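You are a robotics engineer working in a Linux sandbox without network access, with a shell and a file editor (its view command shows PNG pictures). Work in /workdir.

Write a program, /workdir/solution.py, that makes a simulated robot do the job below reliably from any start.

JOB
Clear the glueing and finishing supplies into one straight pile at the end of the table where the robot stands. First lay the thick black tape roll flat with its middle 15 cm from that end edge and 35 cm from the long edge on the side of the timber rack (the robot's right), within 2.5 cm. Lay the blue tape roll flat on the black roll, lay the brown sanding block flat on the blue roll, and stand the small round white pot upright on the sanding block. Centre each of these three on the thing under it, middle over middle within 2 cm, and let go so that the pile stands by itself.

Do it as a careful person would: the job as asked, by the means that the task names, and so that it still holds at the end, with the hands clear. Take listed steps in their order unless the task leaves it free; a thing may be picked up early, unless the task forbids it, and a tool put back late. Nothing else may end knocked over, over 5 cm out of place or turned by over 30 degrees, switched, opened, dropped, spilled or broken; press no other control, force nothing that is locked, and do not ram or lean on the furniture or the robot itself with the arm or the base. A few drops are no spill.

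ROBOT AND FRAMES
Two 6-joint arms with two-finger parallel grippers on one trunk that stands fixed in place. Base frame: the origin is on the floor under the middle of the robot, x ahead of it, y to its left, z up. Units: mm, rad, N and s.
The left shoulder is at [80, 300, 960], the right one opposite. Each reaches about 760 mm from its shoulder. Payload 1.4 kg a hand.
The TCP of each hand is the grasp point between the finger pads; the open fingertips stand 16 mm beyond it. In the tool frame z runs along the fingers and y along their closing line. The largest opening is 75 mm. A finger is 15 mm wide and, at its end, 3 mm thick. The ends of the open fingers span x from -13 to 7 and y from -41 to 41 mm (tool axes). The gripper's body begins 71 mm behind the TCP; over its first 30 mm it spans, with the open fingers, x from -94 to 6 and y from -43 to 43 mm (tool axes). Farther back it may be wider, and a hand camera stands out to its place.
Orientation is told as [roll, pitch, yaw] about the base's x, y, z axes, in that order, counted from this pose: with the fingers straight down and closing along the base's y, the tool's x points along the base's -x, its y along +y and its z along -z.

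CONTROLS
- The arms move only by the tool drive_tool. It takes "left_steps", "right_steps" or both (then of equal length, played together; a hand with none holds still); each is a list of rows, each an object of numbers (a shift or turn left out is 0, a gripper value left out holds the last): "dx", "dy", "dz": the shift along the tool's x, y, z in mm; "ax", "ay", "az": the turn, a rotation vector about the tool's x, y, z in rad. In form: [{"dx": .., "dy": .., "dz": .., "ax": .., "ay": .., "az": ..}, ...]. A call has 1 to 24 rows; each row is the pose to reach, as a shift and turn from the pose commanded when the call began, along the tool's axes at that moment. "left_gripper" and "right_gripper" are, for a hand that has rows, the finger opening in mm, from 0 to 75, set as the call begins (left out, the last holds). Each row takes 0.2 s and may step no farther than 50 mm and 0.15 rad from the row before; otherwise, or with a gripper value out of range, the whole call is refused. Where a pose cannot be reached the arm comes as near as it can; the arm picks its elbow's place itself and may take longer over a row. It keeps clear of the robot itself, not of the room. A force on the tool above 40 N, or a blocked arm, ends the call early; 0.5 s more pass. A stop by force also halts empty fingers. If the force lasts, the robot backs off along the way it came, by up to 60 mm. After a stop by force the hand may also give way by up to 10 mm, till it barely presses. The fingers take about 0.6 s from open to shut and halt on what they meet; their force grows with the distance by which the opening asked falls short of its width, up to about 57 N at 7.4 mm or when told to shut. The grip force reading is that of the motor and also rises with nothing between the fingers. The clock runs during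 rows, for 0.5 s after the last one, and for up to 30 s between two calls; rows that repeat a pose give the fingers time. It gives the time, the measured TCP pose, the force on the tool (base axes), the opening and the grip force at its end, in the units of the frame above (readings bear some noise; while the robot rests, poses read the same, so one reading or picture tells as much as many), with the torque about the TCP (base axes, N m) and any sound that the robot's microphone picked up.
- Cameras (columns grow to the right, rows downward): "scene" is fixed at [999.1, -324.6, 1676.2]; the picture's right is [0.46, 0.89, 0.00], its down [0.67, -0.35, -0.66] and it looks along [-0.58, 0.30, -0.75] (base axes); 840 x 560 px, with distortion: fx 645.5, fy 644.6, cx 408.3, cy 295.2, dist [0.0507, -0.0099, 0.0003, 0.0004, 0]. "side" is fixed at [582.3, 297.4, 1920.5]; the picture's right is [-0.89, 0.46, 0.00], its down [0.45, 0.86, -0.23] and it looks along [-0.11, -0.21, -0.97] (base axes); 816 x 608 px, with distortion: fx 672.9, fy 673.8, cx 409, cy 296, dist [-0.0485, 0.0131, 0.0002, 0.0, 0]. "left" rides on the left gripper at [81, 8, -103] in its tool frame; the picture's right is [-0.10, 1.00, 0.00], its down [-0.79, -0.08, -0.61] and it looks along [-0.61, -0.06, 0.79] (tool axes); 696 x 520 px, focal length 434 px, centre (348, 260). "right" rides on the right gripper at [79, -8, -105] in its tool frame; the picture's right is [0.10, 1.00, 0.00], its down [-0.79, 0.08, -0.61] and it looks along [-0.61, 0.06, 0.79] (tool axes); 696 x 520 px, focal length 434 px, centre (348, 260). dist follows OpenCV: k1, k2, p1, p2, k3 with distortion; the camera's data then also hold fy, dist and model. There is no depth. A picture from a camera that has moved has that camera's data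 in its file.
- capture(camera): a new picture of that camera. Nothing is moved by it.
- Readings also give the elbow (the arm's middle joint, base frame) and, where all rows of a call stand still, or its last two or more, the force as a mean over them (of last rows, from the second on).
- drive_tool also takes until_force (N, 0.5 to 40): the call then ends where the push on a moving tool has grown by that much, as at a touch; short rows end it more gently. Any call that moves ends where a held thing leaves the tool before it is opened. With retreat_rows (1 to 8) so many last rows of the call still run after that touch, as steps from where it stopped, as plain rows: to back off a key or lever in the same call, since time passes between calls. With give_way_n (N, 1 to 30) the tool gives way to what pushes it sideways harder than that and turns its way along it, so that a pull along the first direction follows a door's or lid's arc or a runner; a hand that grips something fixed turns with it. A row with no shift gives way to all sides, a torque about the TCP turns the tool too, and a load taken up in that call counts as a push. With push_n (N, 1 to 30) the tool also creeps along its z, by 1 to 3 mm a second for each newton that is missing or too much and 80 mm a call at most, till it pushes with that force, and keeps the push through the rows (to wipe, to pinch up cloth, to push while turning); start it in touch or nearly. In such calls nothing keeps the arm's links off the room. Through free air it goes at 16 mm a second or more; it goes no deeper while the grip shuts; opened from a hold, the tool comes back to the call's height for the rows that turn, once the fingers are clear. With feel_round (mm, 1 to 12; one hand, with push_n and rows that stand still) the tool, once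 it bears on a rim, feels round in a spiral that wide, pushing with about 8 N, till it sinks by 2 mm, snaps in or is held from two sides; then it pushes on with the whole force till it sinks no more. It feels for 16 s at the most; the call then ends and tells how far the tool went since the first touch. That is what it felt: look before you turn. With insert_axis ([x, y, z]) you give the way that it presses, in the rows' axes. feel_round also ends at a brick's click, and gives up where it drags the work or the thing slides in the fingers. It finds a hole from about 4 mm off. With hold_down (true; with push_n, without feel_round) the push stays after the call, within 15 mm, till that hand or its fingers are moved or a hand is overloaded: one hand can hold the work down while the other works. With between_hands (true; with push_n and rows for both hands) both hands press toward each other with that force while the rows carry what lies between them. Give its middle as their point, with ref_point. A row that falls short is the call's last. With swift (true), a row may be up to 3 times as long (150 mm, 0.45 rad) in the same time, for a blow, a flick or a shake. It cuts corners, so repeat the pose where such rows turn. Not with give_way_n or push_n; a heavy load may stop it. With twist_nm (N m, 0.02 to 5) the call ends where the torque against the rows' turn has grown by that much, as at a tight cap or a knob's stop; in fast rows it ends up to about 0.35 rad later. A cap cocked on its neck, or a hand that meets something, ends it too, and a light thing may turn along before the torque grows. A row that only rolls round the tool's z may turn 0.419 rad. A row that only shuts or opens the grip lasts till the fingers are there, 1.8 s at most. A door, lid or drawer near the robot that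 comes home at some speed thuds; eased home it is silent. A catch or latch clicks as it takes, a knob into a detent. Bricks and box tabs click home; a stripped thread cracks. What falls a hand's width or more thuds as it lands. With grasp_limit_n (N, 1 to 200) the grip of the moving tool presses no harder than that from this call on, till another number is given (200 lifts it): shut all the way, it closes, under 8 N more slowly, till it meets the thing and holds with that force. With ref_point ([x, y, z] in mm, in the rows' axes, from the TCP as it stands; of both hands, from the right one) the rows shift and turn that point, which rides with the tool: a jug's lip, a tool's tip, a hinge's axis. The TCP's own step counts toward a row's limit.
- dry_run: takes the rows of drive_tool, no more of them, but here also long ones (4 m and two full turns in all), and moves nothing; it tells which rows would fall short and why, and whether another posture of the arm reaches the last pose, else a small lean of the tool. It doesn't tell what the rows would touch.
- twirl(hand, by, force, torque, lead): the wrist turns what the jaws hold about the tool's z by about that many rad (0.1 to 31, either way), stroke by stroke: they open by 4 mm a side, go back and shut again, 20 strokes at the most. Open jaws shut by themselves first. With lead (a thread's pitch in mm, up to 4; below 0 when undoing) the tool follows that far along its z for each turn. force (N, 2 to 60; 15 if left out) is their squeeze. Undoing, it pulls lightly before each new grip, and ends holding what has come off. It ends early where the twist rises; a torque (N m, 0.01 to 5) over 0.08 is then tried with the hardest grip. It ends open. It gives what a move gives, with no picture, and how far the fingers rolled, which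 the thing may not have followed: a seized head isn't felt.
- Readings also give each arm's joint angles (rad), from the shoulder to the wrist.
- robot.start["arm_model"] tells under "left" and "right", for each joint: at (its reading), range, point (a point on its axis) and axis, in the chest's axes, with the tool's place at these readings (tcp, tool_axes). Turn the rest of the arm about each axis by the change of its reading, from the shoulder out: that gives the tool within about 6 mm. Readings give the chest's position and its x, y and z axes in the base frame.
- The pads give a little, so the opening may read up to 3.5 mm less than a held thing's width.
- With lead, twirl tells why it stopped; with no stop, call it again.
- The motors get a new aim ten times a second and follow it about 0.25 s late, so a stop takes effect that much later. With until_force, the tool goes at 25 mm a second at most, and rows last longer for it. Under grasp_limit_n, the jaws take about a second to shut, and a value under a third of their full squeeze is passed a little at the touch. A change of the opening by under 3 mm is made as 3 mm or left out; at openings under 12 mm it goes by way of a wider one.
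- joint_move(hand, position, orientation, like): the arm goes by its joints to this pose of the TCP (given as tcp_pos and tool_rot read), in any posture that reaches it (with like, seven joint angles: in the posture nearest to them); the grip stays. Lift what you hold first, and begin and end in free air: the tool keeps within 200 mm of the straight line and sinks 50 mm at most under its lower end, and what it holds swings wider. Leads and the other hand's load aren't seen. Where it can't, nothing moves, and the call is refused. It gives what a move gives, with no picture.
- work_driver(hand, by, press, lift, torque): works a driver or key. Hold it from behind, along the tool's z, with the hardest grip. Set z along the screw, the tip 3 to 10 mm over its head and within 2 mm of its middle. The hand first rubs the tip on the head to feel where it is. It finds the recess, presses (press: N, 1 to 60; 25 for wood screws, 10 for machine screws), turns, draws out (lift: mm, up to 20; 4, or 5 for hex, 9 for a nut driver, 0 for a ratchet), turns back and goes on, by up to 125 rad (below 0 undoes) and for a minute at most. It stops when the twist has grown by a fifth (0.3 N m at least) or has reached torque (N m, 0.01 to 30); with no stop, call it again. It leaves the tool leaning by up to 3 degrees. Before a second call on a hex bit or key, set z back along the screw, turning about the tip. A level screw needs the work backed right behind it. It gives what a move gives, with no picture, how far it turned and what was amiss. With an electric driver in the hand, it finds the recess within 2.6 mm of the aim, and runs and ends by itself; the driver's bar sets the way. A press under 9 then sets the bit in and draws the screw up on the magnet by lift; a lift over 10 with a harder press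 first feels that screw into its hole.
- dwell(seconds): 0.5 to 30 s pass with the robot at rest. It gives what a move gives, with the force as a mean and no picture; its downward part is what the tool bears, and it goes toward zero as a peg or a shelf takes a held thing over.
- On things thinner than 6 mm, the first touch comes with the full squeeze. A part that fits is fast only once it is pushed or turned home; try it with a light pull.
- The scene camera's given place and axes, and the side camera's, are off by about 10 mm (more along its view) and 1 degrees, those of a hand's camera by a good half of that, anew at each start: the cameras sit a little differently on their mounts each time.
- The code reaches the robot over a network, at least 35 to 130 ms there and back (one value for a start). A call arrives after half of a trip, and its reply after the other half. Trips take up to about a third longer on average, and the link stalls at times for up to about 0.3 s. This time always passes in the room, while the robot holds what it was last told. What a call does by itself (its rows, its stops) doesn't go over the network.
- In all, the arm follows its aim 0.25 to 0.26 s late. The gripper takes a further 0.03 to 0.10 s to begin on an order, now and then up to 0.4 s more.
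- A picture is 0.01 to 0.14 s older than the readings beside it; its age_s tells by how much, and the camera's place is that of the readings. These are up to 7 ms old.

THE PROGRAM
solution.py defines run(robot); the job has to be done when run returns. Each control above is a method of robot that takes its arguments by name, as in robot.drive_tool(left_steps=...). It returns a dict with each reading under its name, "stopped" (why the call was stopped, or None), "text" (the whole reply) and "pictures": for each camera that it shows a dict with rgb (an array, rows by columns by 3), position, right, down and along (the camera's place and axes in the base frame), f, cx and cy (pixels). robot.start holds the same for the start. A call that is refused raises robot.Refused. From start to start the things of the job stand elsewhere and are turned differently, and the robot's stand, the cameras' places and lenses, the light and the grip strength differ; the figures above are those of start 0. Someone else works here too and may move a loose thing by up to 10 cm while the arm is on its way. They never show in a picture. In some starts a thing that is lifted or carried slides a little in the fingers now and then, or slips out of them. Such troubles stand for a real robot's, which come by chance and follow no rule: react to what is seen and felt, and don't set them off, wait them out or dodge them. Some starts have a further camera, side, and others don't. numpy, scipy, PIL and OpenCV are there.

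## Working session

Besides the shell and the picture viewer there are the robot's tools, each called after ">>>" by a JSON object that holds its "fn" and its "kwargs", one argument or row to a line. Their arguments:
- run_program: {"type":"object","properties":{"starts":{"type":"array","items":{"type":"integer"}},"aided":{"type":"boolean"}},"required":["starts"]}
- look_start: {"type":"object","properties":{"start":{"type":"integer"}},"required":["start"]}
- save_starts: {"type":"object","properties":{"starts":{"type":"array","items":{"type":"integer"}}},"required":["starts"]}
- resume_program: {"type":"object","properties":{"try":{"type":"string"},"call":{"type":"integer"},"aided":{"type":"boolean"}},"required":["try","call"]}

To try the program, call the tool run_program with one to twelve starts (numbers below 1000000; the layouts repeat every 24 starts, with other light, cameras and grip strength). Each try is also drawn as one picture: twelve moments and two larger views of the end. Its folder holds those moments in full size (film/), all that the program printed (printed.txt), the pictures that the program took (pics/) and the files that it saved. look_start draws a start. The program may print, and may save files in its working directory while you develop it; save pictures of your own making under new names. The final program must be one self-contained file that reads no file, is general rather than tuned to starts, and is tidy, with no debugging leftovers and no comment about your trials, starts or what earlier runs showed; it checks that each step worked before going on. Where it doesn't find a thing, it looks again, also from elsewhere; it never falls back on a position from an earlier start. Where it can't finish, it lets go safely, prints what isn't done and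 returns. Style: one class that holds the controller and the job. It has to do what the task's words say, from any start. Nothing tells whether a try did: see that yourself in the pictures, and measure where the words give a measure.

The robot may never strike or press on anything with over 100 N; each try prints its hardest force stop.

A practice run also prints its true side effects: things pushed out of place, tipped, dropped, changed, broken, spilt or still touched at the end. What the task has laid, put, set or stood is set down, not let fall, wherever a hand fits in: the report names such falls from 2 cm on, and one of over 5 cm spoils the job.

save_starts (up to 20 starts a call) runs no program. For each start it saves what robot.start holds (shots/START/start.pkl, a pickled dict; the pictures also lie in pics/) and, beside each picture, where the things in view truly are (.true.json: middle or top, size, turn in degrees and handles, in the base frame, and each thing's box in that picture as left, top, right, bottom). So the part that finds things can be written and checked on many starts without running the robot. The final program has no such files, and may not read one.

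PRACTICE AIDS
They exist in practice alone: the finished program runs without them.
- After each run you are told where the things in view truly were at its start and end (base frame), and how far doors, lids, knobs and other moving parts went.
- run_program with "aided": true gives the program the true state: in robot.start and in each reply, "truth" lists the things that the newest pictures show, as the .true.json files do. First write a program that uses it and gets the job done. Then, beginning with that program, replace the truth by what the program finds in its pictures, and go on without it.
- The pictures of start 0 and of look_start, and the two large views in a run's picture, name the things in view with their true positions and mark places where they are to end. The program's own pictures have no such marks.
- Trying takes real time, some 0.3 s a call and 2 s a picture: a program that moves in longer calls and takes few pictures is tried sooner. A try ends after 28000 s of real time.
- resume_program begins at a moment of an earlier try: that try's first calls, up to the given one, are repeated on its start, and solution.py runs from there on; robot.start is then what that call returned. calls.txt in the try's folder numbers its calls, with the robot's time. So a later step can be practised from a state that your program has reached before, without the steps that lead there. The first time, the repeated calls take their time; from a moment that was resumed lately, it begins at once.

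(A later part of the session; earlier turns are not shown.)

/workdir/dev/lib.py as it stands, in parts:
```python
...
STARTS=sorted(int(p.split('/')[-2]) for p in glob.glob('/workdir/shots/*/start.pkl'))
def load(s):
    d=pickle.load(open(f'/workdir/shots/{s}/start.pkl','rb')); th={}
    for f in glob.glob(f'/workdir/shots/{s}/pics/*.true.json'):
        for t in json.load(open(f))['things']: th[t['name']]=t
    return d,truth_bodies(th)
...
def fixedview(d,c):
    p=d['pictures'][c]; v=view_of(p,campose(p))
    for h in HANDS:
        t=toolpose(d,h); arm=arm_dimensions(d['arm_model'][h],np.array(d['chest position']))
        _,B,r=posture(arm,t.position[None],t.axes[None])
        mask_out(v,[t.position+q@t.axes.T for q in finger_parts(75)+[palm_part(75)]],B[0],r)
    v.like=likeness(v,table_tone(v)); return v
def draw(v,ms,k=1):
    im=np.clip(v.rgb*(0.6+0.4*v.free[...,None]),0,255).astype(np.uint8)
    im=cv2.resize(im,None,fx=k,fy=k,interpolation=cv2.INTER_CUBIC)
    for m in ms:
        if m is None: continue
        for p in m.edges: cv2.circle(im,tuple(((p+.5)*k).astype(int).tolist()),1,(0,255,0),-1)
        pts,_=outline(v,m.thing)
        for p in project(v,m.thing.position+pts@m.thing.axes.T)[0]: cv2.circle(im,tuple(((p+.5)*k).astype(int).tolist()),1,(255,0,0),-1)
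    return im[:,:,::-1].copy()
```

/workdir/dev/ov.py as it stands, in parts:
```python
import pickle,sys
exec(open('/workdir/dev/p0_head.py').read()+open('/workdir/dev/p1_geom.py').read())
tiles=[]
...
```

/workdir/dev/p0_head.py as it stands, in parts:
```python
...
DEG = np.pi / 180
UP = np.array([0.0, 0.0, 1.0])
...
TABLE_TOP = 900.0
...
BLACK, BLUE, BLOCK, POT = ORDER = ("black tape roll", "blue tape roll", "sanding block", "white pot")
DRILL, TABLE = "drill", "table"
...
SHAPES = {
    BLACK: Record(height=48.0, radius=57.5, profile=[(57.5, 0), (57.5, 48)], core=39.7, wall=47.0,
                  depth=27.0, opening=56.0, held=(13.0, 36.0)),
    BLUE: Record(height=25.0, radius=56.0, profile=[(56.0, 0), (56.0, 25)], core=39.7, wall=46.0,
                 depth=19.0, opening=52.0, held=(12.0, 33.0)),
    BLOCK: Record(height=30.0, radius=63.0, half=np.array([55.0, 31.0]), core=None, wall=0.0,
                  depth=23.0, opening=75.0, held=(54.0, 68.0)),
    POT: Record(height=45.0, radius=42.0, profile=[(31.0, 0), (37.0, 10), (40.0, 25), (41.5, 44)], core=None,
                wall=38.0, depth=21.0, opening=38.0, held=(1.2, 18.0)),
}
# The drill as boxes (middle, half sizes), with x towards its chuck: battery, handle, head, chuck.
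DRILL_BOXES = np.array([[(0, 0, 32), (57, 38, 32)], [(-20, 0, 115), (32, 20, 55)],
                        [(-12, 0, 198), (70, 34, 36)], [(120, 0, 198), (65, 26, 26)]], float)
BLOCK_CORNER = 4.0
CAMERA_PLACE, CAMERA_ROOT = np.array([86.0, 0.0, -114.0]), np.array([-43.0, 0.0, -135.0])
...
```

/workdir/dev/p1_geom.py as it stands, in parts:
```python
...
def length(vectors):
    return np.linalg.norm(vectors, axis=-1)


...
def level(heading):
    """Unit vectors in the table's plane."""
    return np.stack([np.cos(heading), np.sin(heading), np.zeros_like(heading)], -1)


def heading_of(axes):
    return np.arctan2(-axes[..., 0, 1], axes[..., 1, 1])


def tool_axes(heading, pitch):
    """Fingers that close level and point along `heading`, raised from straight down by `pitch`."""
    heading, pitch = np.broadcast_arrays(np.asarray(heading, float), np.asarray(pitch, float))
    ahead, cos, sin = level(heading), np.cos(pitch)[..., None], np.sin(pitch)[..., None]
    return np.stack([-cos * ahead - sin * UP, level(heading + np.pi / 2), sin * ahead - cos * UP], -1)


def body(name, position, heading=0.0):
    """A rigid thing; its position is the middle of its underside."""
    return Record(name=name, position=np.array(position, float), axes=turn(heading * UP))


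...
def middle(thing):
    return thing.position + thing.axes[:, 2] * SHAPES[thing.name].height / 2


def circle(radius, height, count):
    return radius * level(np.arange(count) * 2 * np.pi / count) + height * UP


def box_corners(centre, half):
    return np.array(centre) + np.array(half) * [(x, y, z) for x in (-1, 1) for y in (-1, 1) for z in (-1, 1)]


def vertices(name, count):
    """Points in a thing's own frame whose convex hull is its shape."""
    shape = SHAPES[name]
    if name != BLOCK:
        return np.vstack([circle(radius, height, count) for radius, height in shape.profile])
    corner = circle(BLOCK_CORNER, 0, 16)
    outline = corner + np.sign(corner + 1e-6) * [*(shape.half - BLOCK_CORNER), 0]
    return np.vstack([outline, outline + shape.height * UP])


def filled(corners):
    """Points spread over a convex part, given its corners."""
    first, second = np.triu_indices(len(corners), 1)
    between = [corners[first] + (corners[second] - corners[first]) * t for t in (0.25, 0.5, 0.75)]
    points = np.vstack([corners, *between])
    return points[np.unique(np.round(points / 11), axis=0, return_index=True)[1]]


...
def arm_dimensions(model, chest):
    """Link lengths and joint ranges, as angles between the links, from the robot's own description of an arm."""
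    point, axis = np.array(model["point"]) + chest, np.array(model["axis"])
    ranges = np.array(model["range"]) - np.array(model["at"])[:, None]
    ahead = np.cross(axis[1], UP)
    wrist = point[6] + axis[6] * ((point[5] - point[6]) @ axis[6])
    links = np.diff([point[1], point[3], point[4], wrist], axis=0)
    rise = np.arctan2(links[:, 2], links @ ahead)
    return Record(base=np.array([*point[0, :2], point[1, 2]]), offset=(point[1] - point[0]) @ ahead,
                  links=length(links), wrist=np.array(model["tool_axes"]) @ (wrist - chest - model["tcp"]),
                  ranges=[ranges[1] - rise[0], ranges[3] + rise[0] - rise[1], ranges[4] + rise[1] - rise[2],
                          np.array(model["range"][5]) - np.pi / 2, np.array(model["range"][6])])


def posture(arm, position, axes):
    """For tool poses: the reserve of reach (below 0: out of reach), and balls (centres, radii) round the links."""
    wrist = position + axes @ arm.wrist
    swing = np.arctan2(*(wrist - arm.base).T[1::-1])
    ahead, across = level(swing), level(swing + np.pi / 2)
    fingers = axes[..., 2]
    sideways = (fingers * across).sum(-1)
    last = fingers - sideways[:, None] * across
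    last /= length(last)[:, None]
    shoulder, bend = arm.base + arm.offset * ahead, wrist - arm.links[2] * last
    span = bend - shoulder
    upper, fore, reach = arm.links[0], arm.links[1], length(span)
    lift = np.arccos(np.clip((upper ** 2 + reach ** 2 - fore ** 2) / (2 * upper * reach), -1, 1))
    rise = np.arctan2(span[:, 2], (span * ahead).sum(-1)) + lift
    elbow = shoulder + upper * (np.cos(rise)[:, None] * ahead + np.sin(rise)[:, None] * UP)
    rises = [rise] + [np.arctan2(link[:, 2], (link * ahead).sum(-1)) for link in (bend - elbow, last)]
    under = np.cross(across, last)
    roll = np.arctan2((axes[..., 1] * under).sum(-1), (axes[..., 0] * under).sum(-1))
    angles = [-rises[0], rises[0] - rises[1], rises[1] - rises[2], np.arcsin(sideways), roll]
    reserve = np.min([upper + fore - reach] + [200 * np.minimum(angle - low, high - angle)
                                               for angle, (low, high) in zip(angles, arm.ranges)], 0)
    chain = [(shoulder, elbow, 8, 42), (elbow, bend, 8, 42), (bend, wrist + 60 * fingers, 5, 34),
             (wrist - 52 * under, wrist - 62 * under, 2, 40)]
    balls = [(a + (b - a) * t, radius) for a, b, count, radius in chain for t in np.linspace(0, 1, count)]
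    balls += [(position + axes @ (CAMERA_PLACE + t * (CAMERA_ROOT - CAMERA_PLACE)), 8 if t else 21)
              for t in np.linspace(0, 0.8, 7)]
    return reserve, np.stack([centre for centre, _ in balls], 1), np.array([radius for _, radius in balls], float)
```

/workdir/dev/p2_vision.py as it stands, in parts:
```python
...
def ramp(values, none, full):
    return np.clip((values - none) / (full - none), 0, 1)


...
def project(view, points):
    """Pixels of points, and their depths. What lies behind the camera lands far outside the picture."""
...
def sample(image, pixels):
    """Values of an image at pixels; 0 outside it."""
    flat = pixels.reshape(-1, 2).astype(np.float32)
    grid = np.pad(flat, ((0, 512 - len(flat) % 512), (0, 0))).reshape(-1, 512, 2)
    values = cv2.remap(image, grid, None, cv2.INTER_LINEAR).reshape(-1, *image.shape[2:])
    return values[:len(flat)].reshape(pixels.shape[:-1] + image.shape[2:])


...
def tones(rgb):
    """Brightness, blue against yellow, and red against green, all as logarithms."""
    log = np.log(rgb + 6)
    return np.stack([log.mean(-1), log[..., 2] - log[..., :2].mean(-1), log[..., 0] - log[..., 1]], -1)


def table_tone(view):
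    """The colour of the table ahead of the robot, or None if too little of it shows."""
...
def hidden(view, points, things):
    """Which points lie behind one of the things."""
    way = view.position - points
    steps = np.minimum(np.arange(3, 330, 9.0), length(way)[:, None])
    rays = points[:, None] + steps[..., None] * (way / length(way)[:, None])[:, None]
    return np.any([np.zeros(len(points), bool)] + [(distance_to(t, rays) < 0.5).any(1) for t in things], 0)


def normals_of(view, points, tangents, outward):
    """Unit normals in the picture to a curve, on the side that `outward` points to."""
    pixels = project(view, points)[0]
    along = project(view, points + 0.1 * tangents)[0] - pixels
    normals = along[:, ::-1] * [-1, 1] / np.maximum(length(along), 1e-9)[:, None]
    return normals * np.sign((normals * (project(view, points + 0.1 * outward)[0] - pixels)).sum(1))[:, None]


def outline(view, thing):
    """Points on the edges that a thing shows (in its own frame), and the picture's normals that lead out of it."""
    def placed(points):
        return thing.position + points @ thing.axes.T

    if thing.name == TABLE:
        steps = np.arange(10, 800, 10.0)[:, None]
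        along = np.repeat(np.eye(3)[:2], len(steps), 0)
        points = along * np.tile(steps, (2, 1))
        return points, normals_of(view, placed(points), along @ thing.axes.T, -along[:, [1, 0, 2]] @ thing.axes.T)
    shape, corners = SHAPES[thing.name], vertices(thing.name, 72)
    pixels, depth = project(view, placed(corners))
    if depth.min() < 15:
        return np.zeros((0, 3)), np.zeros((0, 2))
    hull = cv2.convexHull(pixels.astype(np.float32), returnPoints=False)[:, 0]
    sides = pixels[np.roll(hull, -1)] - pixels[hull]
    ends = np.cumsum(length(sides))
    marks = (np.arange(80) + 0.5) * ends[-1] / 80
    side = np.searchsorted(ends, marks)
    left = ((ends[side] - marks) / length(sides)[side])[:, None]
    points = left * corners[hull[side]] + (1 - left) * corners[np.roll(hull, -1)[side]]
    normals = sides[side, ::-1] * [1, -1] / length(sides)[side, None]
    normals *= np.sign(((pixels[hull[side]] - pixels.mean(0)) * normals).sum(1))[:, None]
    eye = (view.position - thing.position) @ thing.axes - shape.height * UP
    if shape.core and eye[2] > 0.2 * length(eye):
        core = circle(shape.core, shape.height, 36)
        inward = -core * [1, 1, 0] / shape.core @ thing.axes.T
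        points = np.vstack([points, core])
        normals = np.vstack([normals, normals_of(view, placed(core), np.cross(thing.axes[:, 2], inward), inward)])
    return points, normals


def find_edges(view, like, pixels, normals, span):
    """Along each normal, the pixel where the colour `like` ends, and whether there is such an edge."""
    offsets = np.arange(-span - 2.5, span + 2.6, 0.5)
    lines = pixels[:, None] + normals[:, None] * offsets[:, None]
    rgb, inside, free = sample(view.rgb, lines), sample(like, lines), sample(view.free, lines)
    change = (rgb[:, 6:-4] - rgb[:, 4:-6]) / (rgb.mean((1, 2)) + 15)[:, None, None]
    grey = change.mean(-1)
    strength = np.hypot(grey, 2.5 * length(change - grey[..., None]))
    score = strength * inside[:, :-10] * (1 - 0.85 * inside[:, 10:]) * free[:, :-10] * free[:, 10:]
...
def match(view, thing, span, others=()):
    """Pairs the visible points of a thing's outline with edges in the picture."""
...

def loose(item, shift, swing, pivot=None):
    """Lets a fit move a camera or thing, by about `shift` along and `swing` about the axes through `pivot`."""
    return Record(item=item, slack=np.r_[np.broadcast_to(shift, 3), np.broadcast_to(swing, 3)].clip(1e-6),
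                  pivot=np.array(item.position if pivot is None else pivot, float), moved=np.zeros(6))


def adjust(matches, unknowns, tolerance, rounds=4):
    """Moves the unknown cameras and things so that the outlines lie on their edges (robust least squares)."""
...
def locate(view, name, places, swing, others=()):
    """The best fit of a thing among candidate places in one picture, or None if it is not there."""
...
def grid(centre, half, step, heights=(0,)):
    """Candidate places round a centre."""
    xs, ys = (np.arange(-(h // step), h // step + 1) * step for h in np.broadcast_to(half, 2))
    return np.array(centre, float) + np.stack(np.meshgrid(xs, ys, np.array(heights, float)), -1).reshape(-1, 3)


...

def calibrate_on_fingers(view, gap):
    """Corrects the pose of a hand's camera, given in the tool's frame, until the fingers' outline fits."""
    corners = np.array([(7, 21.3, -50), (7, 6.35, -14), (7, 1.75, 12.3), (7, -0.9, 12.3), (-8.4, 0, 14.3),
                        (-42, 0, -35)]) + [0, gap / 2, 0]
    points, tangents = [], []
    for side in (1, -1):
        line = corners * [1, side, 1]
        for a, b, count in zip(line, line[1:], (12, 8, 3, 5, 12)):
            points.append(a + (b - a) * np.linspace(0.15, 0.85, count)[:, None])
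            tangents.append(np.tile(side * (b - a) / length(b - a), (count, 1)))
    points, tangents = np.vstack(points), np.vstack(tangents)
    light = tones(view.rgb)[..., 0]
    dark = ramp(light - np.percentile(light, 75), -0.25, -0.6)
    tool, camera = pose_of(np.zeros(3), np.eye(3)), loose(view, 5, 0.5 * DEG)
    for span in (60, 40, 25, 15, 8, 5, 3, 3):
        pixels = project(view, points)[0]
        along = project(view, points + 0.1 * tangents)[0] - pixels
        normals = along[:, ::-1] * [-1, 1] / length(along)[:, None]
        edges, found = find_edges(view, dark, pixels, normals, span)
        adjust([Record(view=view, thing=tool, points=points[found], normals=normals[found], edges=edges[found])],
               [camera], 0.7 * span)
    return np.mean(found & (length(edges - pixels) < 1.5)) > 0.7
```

```bash
cd /workdir/dev && cat > t2.py <<'E'
from lib import *
from scipy.optimize import least_squares
def truecam(v,T,names,shift=12,swing=1*DEG):
    ms=[]
    for n in names:
        m=locate(v,n,grid(T[n].position,60,6,(-10,0,10)),swing)
        if m: m.thing=T[n]; ms.append(m)
    u=loose(v,shift,swing)
    adjust(ms,[u],60,3); adjust(ms,[u],5,3)
    for span in (10,6,4,3):
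        ms=[match(v,T[n],span,T.values()) for n in list(names)+[TABLE]]; adjust(ms,[u],.5*span)
    return u,ms
if __name__=='__main__':
  VS=[];tiles=[];U=[]
  for s in STARTS:
    d,T=load(s)
    for c in ('scene','side'):
        v=fixedview(d,c); u,ms=truecam(v,T,(BLACK,BLUE)); U.append(u.moved)
        VS.append((v,T))
        if len(tiles)<16 and c=='scene' and s in (2,5,8,9,21,22,25,28):
            im=draw(v,[match(v,T[n],3) for n in ORDER],4)
            for n in (POT,BLOCK):
                p=(project(v,middle(T[n]))[0]*4).astype(int); tiles.append(cv2.getRectSubPix(im,(400,360),tuple(p.astype(float))))
        v.like={k:v.like[k].astype(np.float32) for k in (POT,BLOCK)}
  print(np.std(U,0)*[1,1,1,57,57,57])
  cv2.imwrite('/tmp/a.png',np.vstack([np.hstack(tiles[i:i+4]) for i in range(0,16,4)]))
  def support(v,t,pts,nrm): 
      return (project(v,t.position+vertices(t.name,72)@t.axes.T)[0]@nrm.T).max(0)
  def setp(n,x):
      global BLOCK_CORNER
      if n==POT: SHAPES[POT].profile=[(x[0],0),(x[1],5),(x[2],14),(x[3],28),(x[4],x[5])]
      else:
          SHAPES[BLOCK].half=np.array(x[:2]); SHAPES[BLOCK].height=x[2]; vertices.__globals__['BLOCK_CORNER']=x[3]
  for n,x in ((POT,[31,34,37,40,41.5,44]),(BLOCK,[55,31,30,4])):
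    for span in (8,6,4,3):
        setp(n,x); M=[match(v,T[n],span,T.values()) for v,T in VS]; M=[m for m in M if len(m.points)>60]
        def f(x):
            setp(n,x); r=[]
            for m in M:
                e=support(m.view,m.thing,m.points,m.normals)-(m.edges*m.normals).sum(1)
                r.append(e-m.normals@np.linalg.lstsq(m.normals,e,rcond=None)[0]*0.9)
            return np.concatenate(r)
        R=least_squares(f,x,loss='cauchy',f_scale=.7,diff_step=1e-2,max_nfev=8); x=R.x; print(n,np.round(x,1),np.median(abs(R.fun)).round(2))
E
python3 t2.py
```

```text
[6.12395574 5.39877972 7.91647724 0.51132051 0.46674025 0.49033667]
white pot [26.7 29.5 32.9 37.4 42.3 43.1] 0.34
white pot [25.5 27.2 31.1 36.4 42.4 43.6] 0.26
white pot [24.3 26.4 30.4 36.  42.4 43.2] 0.18
white pot [20.7 23.5 28.  34.7 42.4 44.1] 0.13
sanding block [53.7 30.1 27.6  1.1] 0.27
sanding block [53.7 30.2 27.7  0.1] 0.25
sanding block [53.8 30.2 27.8  0. ] 0.25
sanding block [53.8 30.2 27.8 -0. ] 0.24
```

View /tmp/a.png

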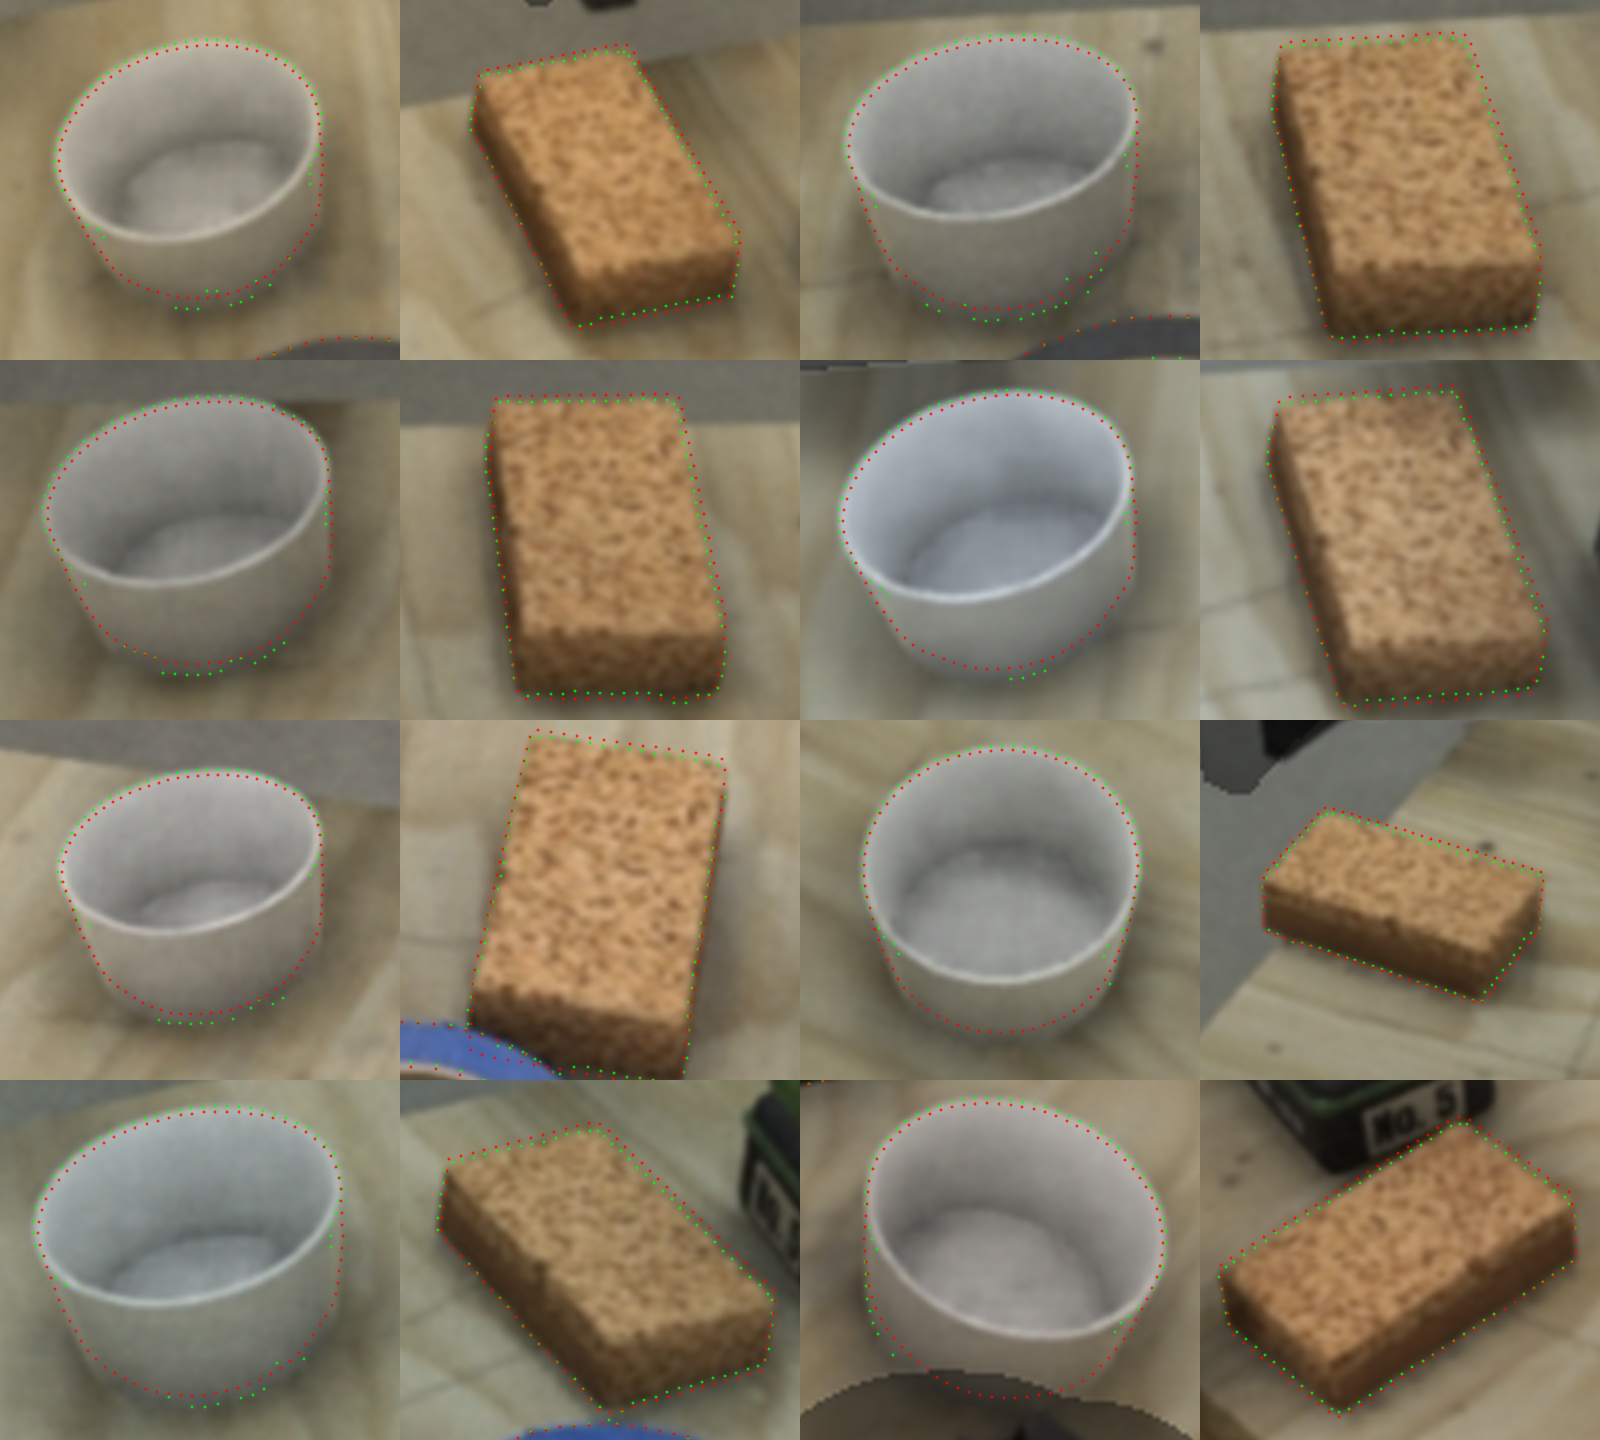

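```bash
cd /workdir/dev && python3 - <<'E'
import re
h=open('p0_head.py').read()
h=h.replace('''profile=[(31.0, 0), (37.0, 10), (40.0, 25), (41.5, 44)], core=None,
                wall=38.0,''','''profile=[(32.0, 0), (37.0, 4), (40.0, 14), (42.2, 44)], core=None,
                wall=38.0,''').replace("wall=47.0","wall=46.0").replace('BLOCK_CORNER = 4.0','BLOCK_CHAMFER, POT_INNER_RIM = 2.0, 39.7')
open('p0_head.py','w').write(h)
g=open('p1_geom.py').read()
a=g.index("    corner = circle(BLOCK_CORNER"); b=g.index("def filled")
g=g[:a]+'''    half = np.r_[shape.half, shape.height / 2]
    return np.vstack([box_corners(half * UP, half - BLOCK_CHAMFER * (1 - face)) for face in np.eye(3)])


'''+g[b:]
g=g.replace('''(position + axes @ (CAMERA_PLACE + t * (CAMERA_ROOT - CAMERA_PLACE)), 8 if t else 21)''','''(position + axes @ (arm.camera + t * (CAMERA_ROOT - arm.camera)), 8 if t else 19)''')
g=g.replace('''                  links=length(links), wrist''','''                  camera=CAMERA_PLACE, links=length(links),
                  wrist''')
open('p1_geom.py','w').write(g)
v=open('p2_vision.py').read()
a=v.index("def outline("); b=v.index("def loose(")
v=v[:a]+'''def outline(view, thing):
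    """Points on the edges that a thing shows (in its own frame) and the picture's normals that lead out of it.

    Also tells which of them lie on the pot's near rim, where only the brightness changes.
    """
    def placed(points):
        return thing.position + points @ thing.axes.T

    if thing.name == TABLE:
        steps = np.arange(10, 800, 10.0)[:, None]
        along = np.repeat(np.eye(3)[:2], len(steps), 0)
        points = along * np.tile(steps, (2, 1))
        normals = normals_of(view, placed(points), along @ thing.axes.T, -along[:, [1, 0, 2]] @ thing.axes.T)
        return points, normals, np.zeros(len(points), bool)
    shape, corners = SHAPES[thing.name], vertices(thing.name, 72)
    pixels, depth = project(view, placed(corners))
    if depth.min() < 15:
        return np.zeros((0, 3)), np.zeros((0, 2)), np.zeros(0, bool)
    hull = cv2.convexHull(pixels.astype(np.float32), returnPoints=False)[:, 0]
    sides = pixels[np.roll(hull, -1)] - pixels[hull]
    ends = np.cumsum(length(sides))
    marks = (np.arange(80) + 0.5) * ends[-1] / 80
    side = np.searchsorted(ends, marks)
    left = ((ends[side] - marks) / length(sides)[side])[:, None]
    points = left * corners[hull[side]] + (1 - left) * corners[np.roll(hull, -1)[side]]
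    normals = sides[side, ::-1] * [1, -1] / length(sides)[side, None]
    normals *= np.sign(((pixels[hull[side]] - pixels.mean(0)) * normals).sum(1))[:, None]
    eye = (view.position - thing.position) @ thing.axes - shape.height * UP
    inner = np.zeros((0, 3))
    if shape.core and eye[2] > 0.2 * length(eye):
        inner = circle(shape.core, shape.height, 36)
    if thing.name == POT and eye[2] > 0.2 * length(eye):
        inner = circle(POT_INNER_RIM, shape.height, 72)
        inner = inner[inner[:, :2] @ eye[:2] > 0.3 * POT_INNER_RIM * length(eye[:2])]
        distinct = points[:, 2] > 0.7 * shape.height
        points, normals = points[distinct], normals[distinct]
    inward = -inner * [1, 1, 0] @ thing.axes.T / 40
    normals = np.vstack([normals, normals_of(view, placed(inner), np.cross(thing.axes[:, 2], inward), inward)])
    return np.vstack([points, inner]), normals, (np.arange(len(normals)) >= len(points)) & (thing.name == POT)


def find_edges(view, like, pixels, normals, span, rim=False):
    """Along each normal, the pixel where the colour `like` ends (on a rim: darkens), and if there is such an edge."""
    offsets = np.arange(-span - 2.5, span + 2.6, 0.5)
    lines = pixels[:, None] + normals[:, None] * offsets[:, None]
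    rgb, inside, free = sample(view.rgb, lines), sample(like, lines), sample(view.free, lines)
    change = (rgb[:, 6:-4] - rgb[:, 4:-6]) / (rgb.mean((1, 2)) + 15)[:, None, None]
    grey, rim = change.mean(-1), np.reshape(rim, (-1, 1))
    strength = np.where(rim, (-grey).clip(0), np.hypot(grey, 2.5 * length(change - grey[..., None])))
    score = strength * np.where(rim, inside[:, 10:], inside[:, :-10] * (1 - 0.85 * inside[:, 10:]))
    score *= free[:, :-10] * free[:, 10:]
    rows = np.arange(len(pixels))
    best = (score * (1 - 0.3 * abs(offsets[5:-5]) / span)).argmax(1)
    around = np.clip(best[:, None] + np.arange(-3, 4), 0, strength.shape[1] - 1)
    weights = strength[rows[:, None], around]
    weights = np.maximum(weights - 0.6 * weights.max(1)[:, None], 0) + 1e-9
    offset = (weights * offsets[5:-5][around]).sum(1) / weights.sum(1)
    return pixels + normals * offset[:, None], score[rows, best] > 0.012


def match(view, thing, span, others=()):
    """Pairs the visible points of a thing's outline with edges in the picture."""
    points, normals, rim = outline(view, thing)
    placed = thing.position + points @ thing.axes.T
    pixels = project(view, placed)[0]
    visible = np.all([sample(view.free, pixels + side * normals) > 0.99 for side in (-3, 3)], 0)
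    visible &= ~hidden(view, placed, [other for other in others if other.name not in (thing.name, TABLE)])
    edges, found = find_edges(view, view.like[thing.name], pixels[visible], normals[visible], span, rim[visible])
    near = max(1.5, 0.8 * view.focal[0] / length(thing.position - view.position))
    close = found & (length(edges - pixels[visible]) < near)
    return Record(view=view, thing=thing, points=points[visible][found], normals=normals[visible][found],
                  edges=edges[found], seen=visible.sum() / max(len(visible), 1),
                  support=close.sum() / max(visible.sum(), 1))


'''+v[b:]
open('p2_vision.py','w').write(v)
l=open('lib.py').read().replace("pts,_=outline(v,m.thing)","pts=outline(v,m.thing)[0]")
open('lib.py','w').write(l)
E
cat > t3.py <<'E'
from lib import *
from t2 import truecam
# carve the drill
xs=np.arange(-110,220,4.);ys=np.arange(-60,61,4.);zs=np.arange(0,260,4.)
G=np.stack(np.meshgrid(xs,ys,zs,indexing='ij'),-1); green=0;non=0;n=0
for s in STARTS:
    d,T=load(s); line=str(s)
    for c in ('scene','side'):
        v=fixedview(d,c); u,ms=truecam(v,T,ORDER)
        px=project(v,T[DRILL].position+G@T[DRILL].axes.T)[0]; f=sample(v.free,px)
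        l=tones(v.rgb)[...,0]-table_tone(v)[0]
        green=green+f*sample(v.like[DRILL],px); non=non+f*sample(np.maximum(v.like[DRILL],ramp(l,-.45,-.6)).astype(np.float32),px); n=n+f
        for k in (BLOCK,POT):
            m=locate(v,k,grid((600,-20,900),(240,450),8),1*DEG)
            line+=' | --------------' if m is None else ' | %3.0f %3.0f %.2f %.2f'%(length((m.thing.position-T[k].position)[:2]),m.thing.position[2]-900,m.support,m.seen)
    print(line)
green/=n+1;non/=n+1
ims=[]
for A in (green,non):
    im=np.vstack([A[:,13:18].max(1).T[::-1],A[:,:,45:54].max(2).T,A[:,:,8:16].max(2).T]); im=cv2.cvtColor(cv2.resize((im**2*255).astype(np.uint8),None,fx=8,fy=8,interpolation=cv2.INTER_NEAREST),cv2.COLOR_GRAY2BGR)
    for x in range(-100,220,50): cv2.line(im,(int((x+112)*2),0),(int((x+112)*2),2000),(0,0,255),1); cv2.putText(im,str(x),(int((x+112)*2),12),0,.5,(0,255,255))
    for z in range(0,260,50): cv2.line(im,(0,int((258-z)*2)),(900,int((258-z)*2)),(0,0,255),1); cv2.putText(im,str(z),(0,int((258-z)*2)),0,.5,(0,255,255))
    ims.append(im)
cv2.imwrite('/tmp/a.png',np.hstack(ims))
E
python3 t3.py
```

```text
0 |   4  -5 1.00 1.00 |   2   3 1.00 0.69 |   5 -26 1.00 1.00 |   4  -5 0.93 0.79
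1 |   7  -6 0.96 1.00 |   0   0 1.00 0.88 |   1 -14 1.00 1.00 |   1  -1 1.00 1.00
2 |   5  -5 1.00 1.00 |   1   2 1.00 1.00 |  14 -48 0.99 0.95 |   0   1 1.00 1.00
3 |   3  -5 1.00 1.00 |   1   0 1.00 1.00 |  22 -64 0.99 1.00 |   3  -5 1.00 0.48
4 |  13  -9 0.96 1.00 |   2  -1 1.00 1.00 |   4 -11 1.00 1.00 |   0  -4 0.97 1.00
5 |   3  -3 1.00 1.00 |   1   2 1.00 1.00 |   9 -34 0.97 1.00 |   0   0 1.00 1.00
6 |   7  -5 1.00 1.00 |   2  -0 1.00 1.00 |  12 -28 0.99 1.00 |   0   0 1.00 1.00
8 |   3  -3 0.99 1.00 |   0   1 1.00 1.00 |   7 -22 1.00 1.00 |   1   0 1.00 0.97
9 |   4  -4 1.00 1.00 |   1   2 1.00 1.00 |   5 -13 1.00 1.00 |   1  -4 0.94 1.00
10 |   1  -1 1.00 1.00 | -------------- |  12 -39 0.99 1.00 |   5  -6 1.00 0.71
11 |   8  -9 1.00 1.00 |   0   1 1.00 1.00 |   1 -17 1.00 1.00 |   0   1 1.00 1.00
12 |   6  -6 0.99 1.00 |   3  -2 0.99 1.00 |   4 -19 1.00 1.00 |   2   7 1.00 0.54
13 |   4  -4 0.99 0.91 |   0   1 1.00 1.00 |   4 -19 0.95 0.95 |   0   1 1.00 1.00
14 |  10 -15 0.95 1.00 |   1   2 1.00 1.00 |  13 -42 0.99 1.00 |   1  -1 1.00 1.00
15 |   5 -10 0.93 1.00 |   4  -3 1.00 1.00 |  11 -31 0.96 1.00 |   3  -4 1.00 0.56
16 |   3  -3 1.00 1.00 |   3  -0 1.00 0.84 |   4 -25 1.00 1.00 |   0   1 1.00 1.00
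17 |  12 -12 1.00 1.00 |   1  -0 0.96 1.00 |   7 -23 1.00 1.00 |   1  -0 0.97 1.00
18 |   2  -2 1.00 1.00 |   5  -2 1.00 0.96 |   3 -21 1.00 1.00 |   2  -2 1.00 0.88
19 |   7 -11 1.00 1.00 |   7  -5 0.99 1.00 |   3 -12 1.00 1.00 |   4  -5 1.00 0.71
20 |   7  -5 0.96 1.00 |   1   1 1.00 1.00 |   9 -37 1.00 1.00 |   0   1 1.00 1.00
21 |   8  -8 0.93 1.00 |   0   1 1.00 1.00 |   4 -21 1.00 1.00 |   0   2 1.00 1.00
22 |   6  -4 1.00 1.00 |   0   1 1.00 1.00 |   4 -27 1.00 1.00 |   2  -3 0.99 1.00
23 |   5  -5 1.00 1.00 |   4  -2 1.00 1.00 |   9 -25 1.00 1.00 |   0  -0 1.00 1.00
24 |   2  -3 1.00 1.00 |   7   7 1.00 0.45 |   6 -29 1.00 1.00 |   2   8 1.00 0.51
25 |   0  -1 1.00 1.00 |   1   1 0.97 1.00 |   4  -8 1.00 1.00 |   0  -3 1.00 1.00
26 |  10 -12 1.00 0.95 |   1   0 1.00 1.00 |   3 -29 1.00 0.97 |   3  -5 0.99 1.00
27 |   5  -6 1.00 1.00 |   1  -0 1.00 1.00 |  10 -32 0.99 1.00 |   0   2 1.00 1.00
28 |   4  -4 1.00 1.00 |   0   1 1.00 1.00 |   4 -17 1.00 1.00 |   0  -0 0.97 1.00
29 |   7  -8 1.00 1.00 |   1  -0 1.00 1.00 |  15 -46 0.96 1.00 |   0   1 1.00 1.00
30 |   4  -4 1.00 1.00 |   3  -1 0.98 0.91 |   2 -20 1.00 1.00 |   0   1 1.00 1.00
32 |  13 -12 1.00 1.00 |   0   1 1.00 0.95 |   8 -33 0.99 1.00 |   0   0 0.99 0.85
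33 |   7  -8 1.00 0.91 |   1  -1 0.97 0.52 |   3 -23 0.87 0.89 |   1  -1 1.00 1.00
34 |   2  -3 0.97 1.00 |   0   1 1.00 1.00 |   9 -36 1.00 1.00 |   5  -6 0.99 1.00
35 |   6  -4 1.00 1.00 |   1  -0 1.00 1.00 |   4 -28 1.00 1.00 |   2  -2 1.00 1.00
36 |   2  -2 1.00 1.00 | -------------- |   6 -20 0.99 1.00 |   0   1 1.00 0.72
37 |   8  -6 0.89 0.93 |   1   0 1.00 1.00 |   8 -32 0.92 0.90 |   0  -0 1.00 1.00
38 |   7  -8 1.00 1.00 |   2   4 1.00 0.63 |   4 -23 1.00 1.00 |   2 -10 1.00 1.00
39 |   3  -4 1.00 1.00 |   0   2 1.00 0.84 |   3 -23 1.00 1.00 |   2  -3 0.99 0.89
```

View /tmp/a.png

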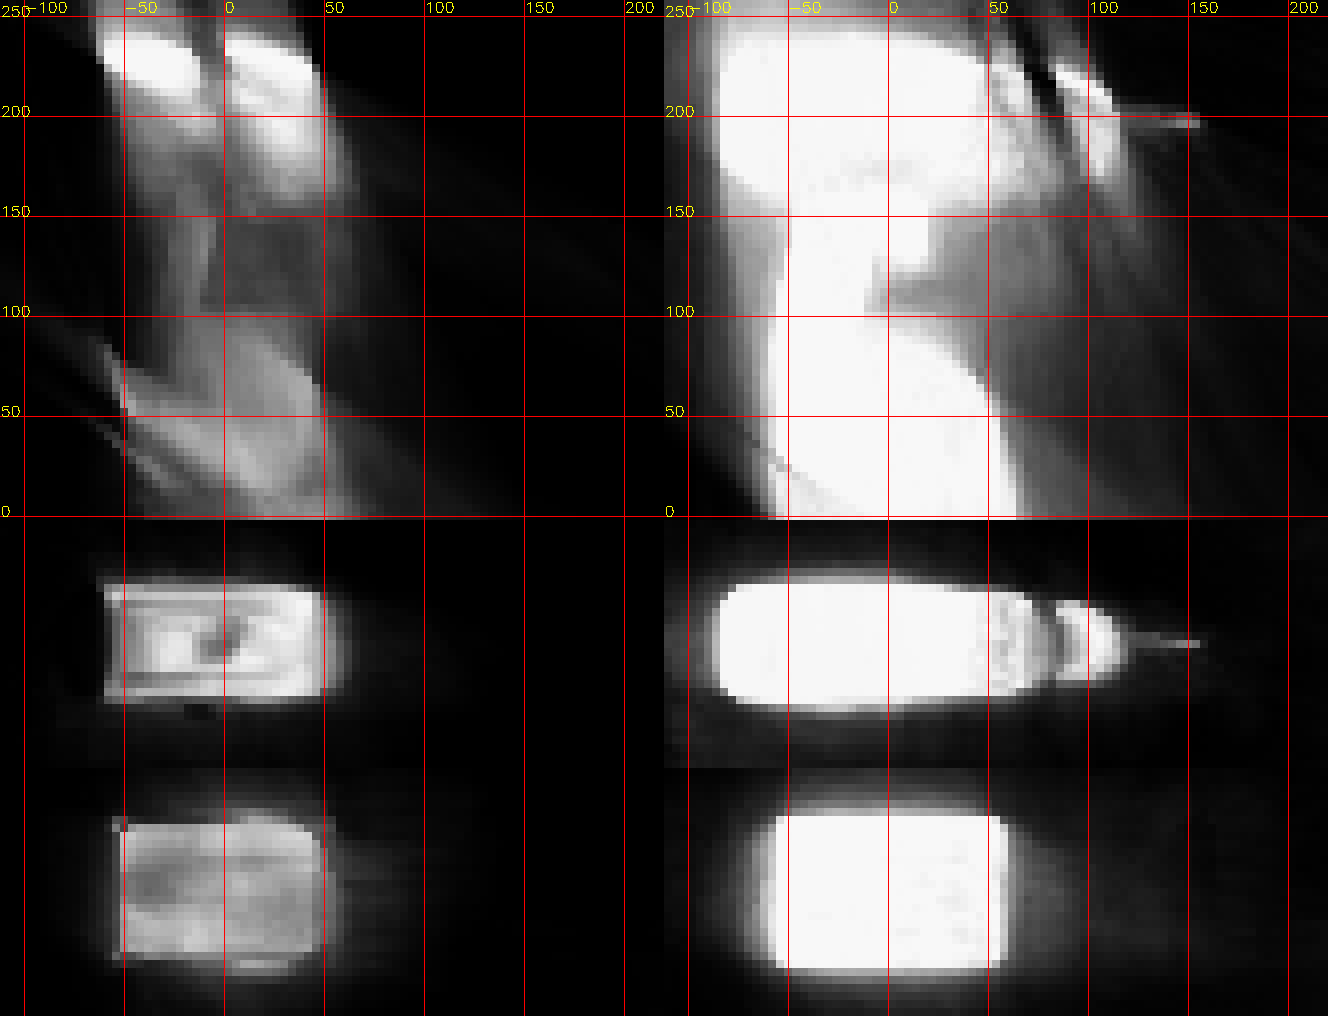

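```bash
cd /workdir/dev && python3 - <<'E'
h=open('p0_head.py').read()
a=h.index("DRILL_BOXES"); b=h.index("BLOCK_CHAMFER")
h=h[:a]+'''DRILL_BOXES = np.array([[(0, 0, 30), (56, 37, 30)], [(-18, 0, 115), (38, 19, 55)],
                        [(-12, 0, 198), (72, 31, 33)], [(110, 0, 198), (50, 22, 22)]], float)
'''+h[b:]
open('p0_head.py','w').write(h)
v=open('p2_vision.py').read()
a=v.index("def calibrate_on_fingers")
v=v[:a]+'''def locate_drill(views):
    """The pose at which the drill's green shell and its dark ends best cover their colours, or None."""
    shell = [(x, 24 * np.cos(a), 198 + 24 * np.sin(a)) for x in (-52, -30, 20, 42) for a in np.arange(0, 6, np.pi / 4)]
    shell += [(x, y, 50) for x in (-44, -15, 15, 42) for y in (-27, 27)]
    ends = [(x, y, 198) for x in (-80, -72, 60, 96, 108) for y in (-9, 9)]
    ends += [(x, y, 12) for x in (-52, 52) for y in (-33, 33)]

    def best_of(places, headings):
        axes = Rotation.from_rotvec(headings[:, None] * UP).as_matrix().transpose(0, 2, 1)
        score = 0
        for points, colour, weight in ((shell, DRILL, 1), (ends, BLACK, 0.5)):
            covered, shown = 0, 0.2 * len(points)
            for view in views:
                pixels = project(view, places[:, None, None] + np.array(points, float) @ axes)[0]
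                free = sample(view.free, pixels)
                covered, shown = covered + (free * sample(view.like[colour], pixels)).sum(-1), shown + free.sum(-1)
            score = score + weight * covered / shown
        place, heading = np.nonzero(score > score.max() - 0.03)
        mean = np.angle(np.exp(1j * headings[heading]).sum())
        return score.max(), body(DRILL, places[place].mean(0), mean)

    places = grid((620, 60, TABLE_TOP), (260, 560), 10)
    green = sum(sample(view.like[DRILL], project(view, places + (198 + up) * UP)[0])
                for view in views for up in (-15, 0, 15))
    if green.max() < 1:
        return None
    _, rough = best_of(places[np.argsort(-green)[:300]], np.arange(0, 360, 12) * DEG)
    score, drill = best_of(grid(rough.position, 18, 3), heading_of(rough.axes) + np.arange(-15, 16, 3) * DEG)
    return drill if score > 0.4 else None


'''+v[a:]
open('p2_vision.py','w').write(v)
E
cat > t4.py <<'E'
from lib import *
from t2 import truecam
out=[]
for s in STARTS:
    d,T=load(s); line='%2d'%s; V=[]
    for c in ('scene','side'):
        v=fixedview(d,c); u,ms=truecam(v,T,(BLACK,BLUE,POT)); V.append(v)
    for vs in ([V[0]],[V[1]],V):
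        t=time.time(); r=locate_drill(vs)
        line+=' | none' if r is None else ' | %3.0f %3.0f %3.0f'%(*(r.position-T[DRILL].position)[:2],heading_of(r.axes)/DEG-80)
    out.append(line)
for a,b in zip(out[::2],out[1::2]): print(a,'    ',b)
print(time.time()-t)
E
python3 t4.py
python3 - <<'E'
import sys; sys.path.insert(0,'/workdir/dev')
from lib import *
d,T=load(0); arm=arm_dimensions(d['arm_model']['right'],np.array(d['chest position']))
for pit in (10,15,20,25,30):
  for z in (1040,1070,1100,1130,1160):
    r=np.arange(120,500,20.); P=arm.base*[1,1,0]+r[:,None]*level(np.array(.2))+z*UP
    res=posture(arm,P,tool_axes(np.full(len(r),.2),pit*DEG))[0]; ok=r[res>10]; print(pit,z,(ok.min(),ok.max()) if len(ok) else None,end=' | ')
  print()
E
```

```text
 0 |  -6   9   0 |  -2  -0  -0 |  -2   2   0       1 |   1   6   0 |  -2   1  -0 |  -2   2   0
 2 |  -5   5  -3 |   1   1  -2 |   1   0  -1       3 |  -6 -10  -1 |   2   3   0 |   1  -2   0
 4 |  -4  23 -142 |  14  -5 -139 |  -5  17 -142       5 | -10   7  -4 |   1   1  -1 |   1  -0  -1
 6 | -13  14 -167 |   4   3   0 |   2   3   2       8 |  -5   2  -4 |   4   1   1 |   2   1   1
 9 |  -6   3  -5 | -15  11 -90 |   1  -2  -0      10 |  -6   4  -4 |  -2  -1   0 |  -1  -0  -1
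11 |  10   9 -139 |  -0   1   0 |  -2   4   1      12 |  -0  15 -180 |   1   3   1 |  -1   5   0
13 |   0  12   1 |  -8  -2 -188 |  -2   4  -3      14 |  -6   4  -8 |   1   1  -0 |   0   1  -0
15 |  -4  -8   0 |   1  -0  -0 |  -0  -2  -1      16 | -31 -14  31 |   1   2   2 |  -1   0   0
17 |  -2  12 -178 |   2   2   0 |   1   4   1      18 |  -5  -1   2 |  -1  -0   1 |  -2  -2   1
19 |   0  -6   0 |  -2  -4  -0 |  -2  -5   0      20 |   0   5 -181 |   1  -1  -1 |   1   7  -1
21 |  -6   2  -2 |  -1   0   2 |  -3   2  -1      22 |  -6  17 -175 |   1   2   1 |   1   5   2
23 |  -8  -8  -3 |   5   8   0 |  -2  -4  -2      24 |  -7  -3   3 |   0   2  -2 |  -2  -1  -1
25 |  -7   8  -1 |  12   4 -143 |  -1   7   3      26 |   4   7 -143 |   0   0  -1 |   1   1  -0
27 |  -3  17 -178 |  -3   2   1 |  -2   7   0      28 |   9  15 -181 |  -1   0  -2 |   6   8   1
29 |  10   7 -139 |  -1  -1   1 |  -2   3   0      30 |  -7   1  -1 |   0  -4 -179 |  -2   0  -1
32 |  -2  10 -179 |   0   0  -1 |  -2   3  -0      33 |   4  14 -180 |  -2   0   0 |   1   1  -0
34 | -10  -1  -4 |  -2  -2   1 |  -2   0  -2      35 | -13  11  16 |  -2  -1  87 |   1  -0   1
36 |  -6   4  -2 |  -2  -0   1 |  -2   1  -0      37 |  -2   2 -179 |   1   0   0 |   1   9 -144
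38 |  -0   9 -181 |   2   1   1 |   0   3  -0      39 |  -2  10   2 |  -2   2   0 |  -0   2   2
0.13934063911437988
10 1040 (np.float64(160.0), np.float64(360.0)) | 10 1070 None | 10 1100 None | 10 1130 None | 10 1160 None | 
15 1040 (np.float64(140.0), np.float64(400.0)) | 15 1070 (np.float64(200.0), np.float64(340.0)) | 15 1100 None | 15 1130 None | 15 1160 None | 
20 1040 (np.float64(120.0), np.float64(440.0)) | 20 1070 (np.float64(160.0), np.float64(400.0)) | 20 1100 (np.float64(240.0), np.float64(320.0)) | 20 1130 None | 20 1160 None | 
25 1040 (np.float64(120.0), np.float64(460.0)) | 25 1070 (np.float64(140.0), np.float64(440.0)) | 25 1100 (np.float64(180.0), np.float64(400.0)) | 25 1130 None | 25 1160 None | 
30 1040 (np.float64(120.0), np.float64(480.0)) | 30 1070 (np.float64(120.0), np.float64(460.0)) | 30 1100 (np.float64(160.0), np.float64(440.0)) | 30 1130 (np.float64(200.0), np.float64(400.0)) | 30 1160 None | 
```

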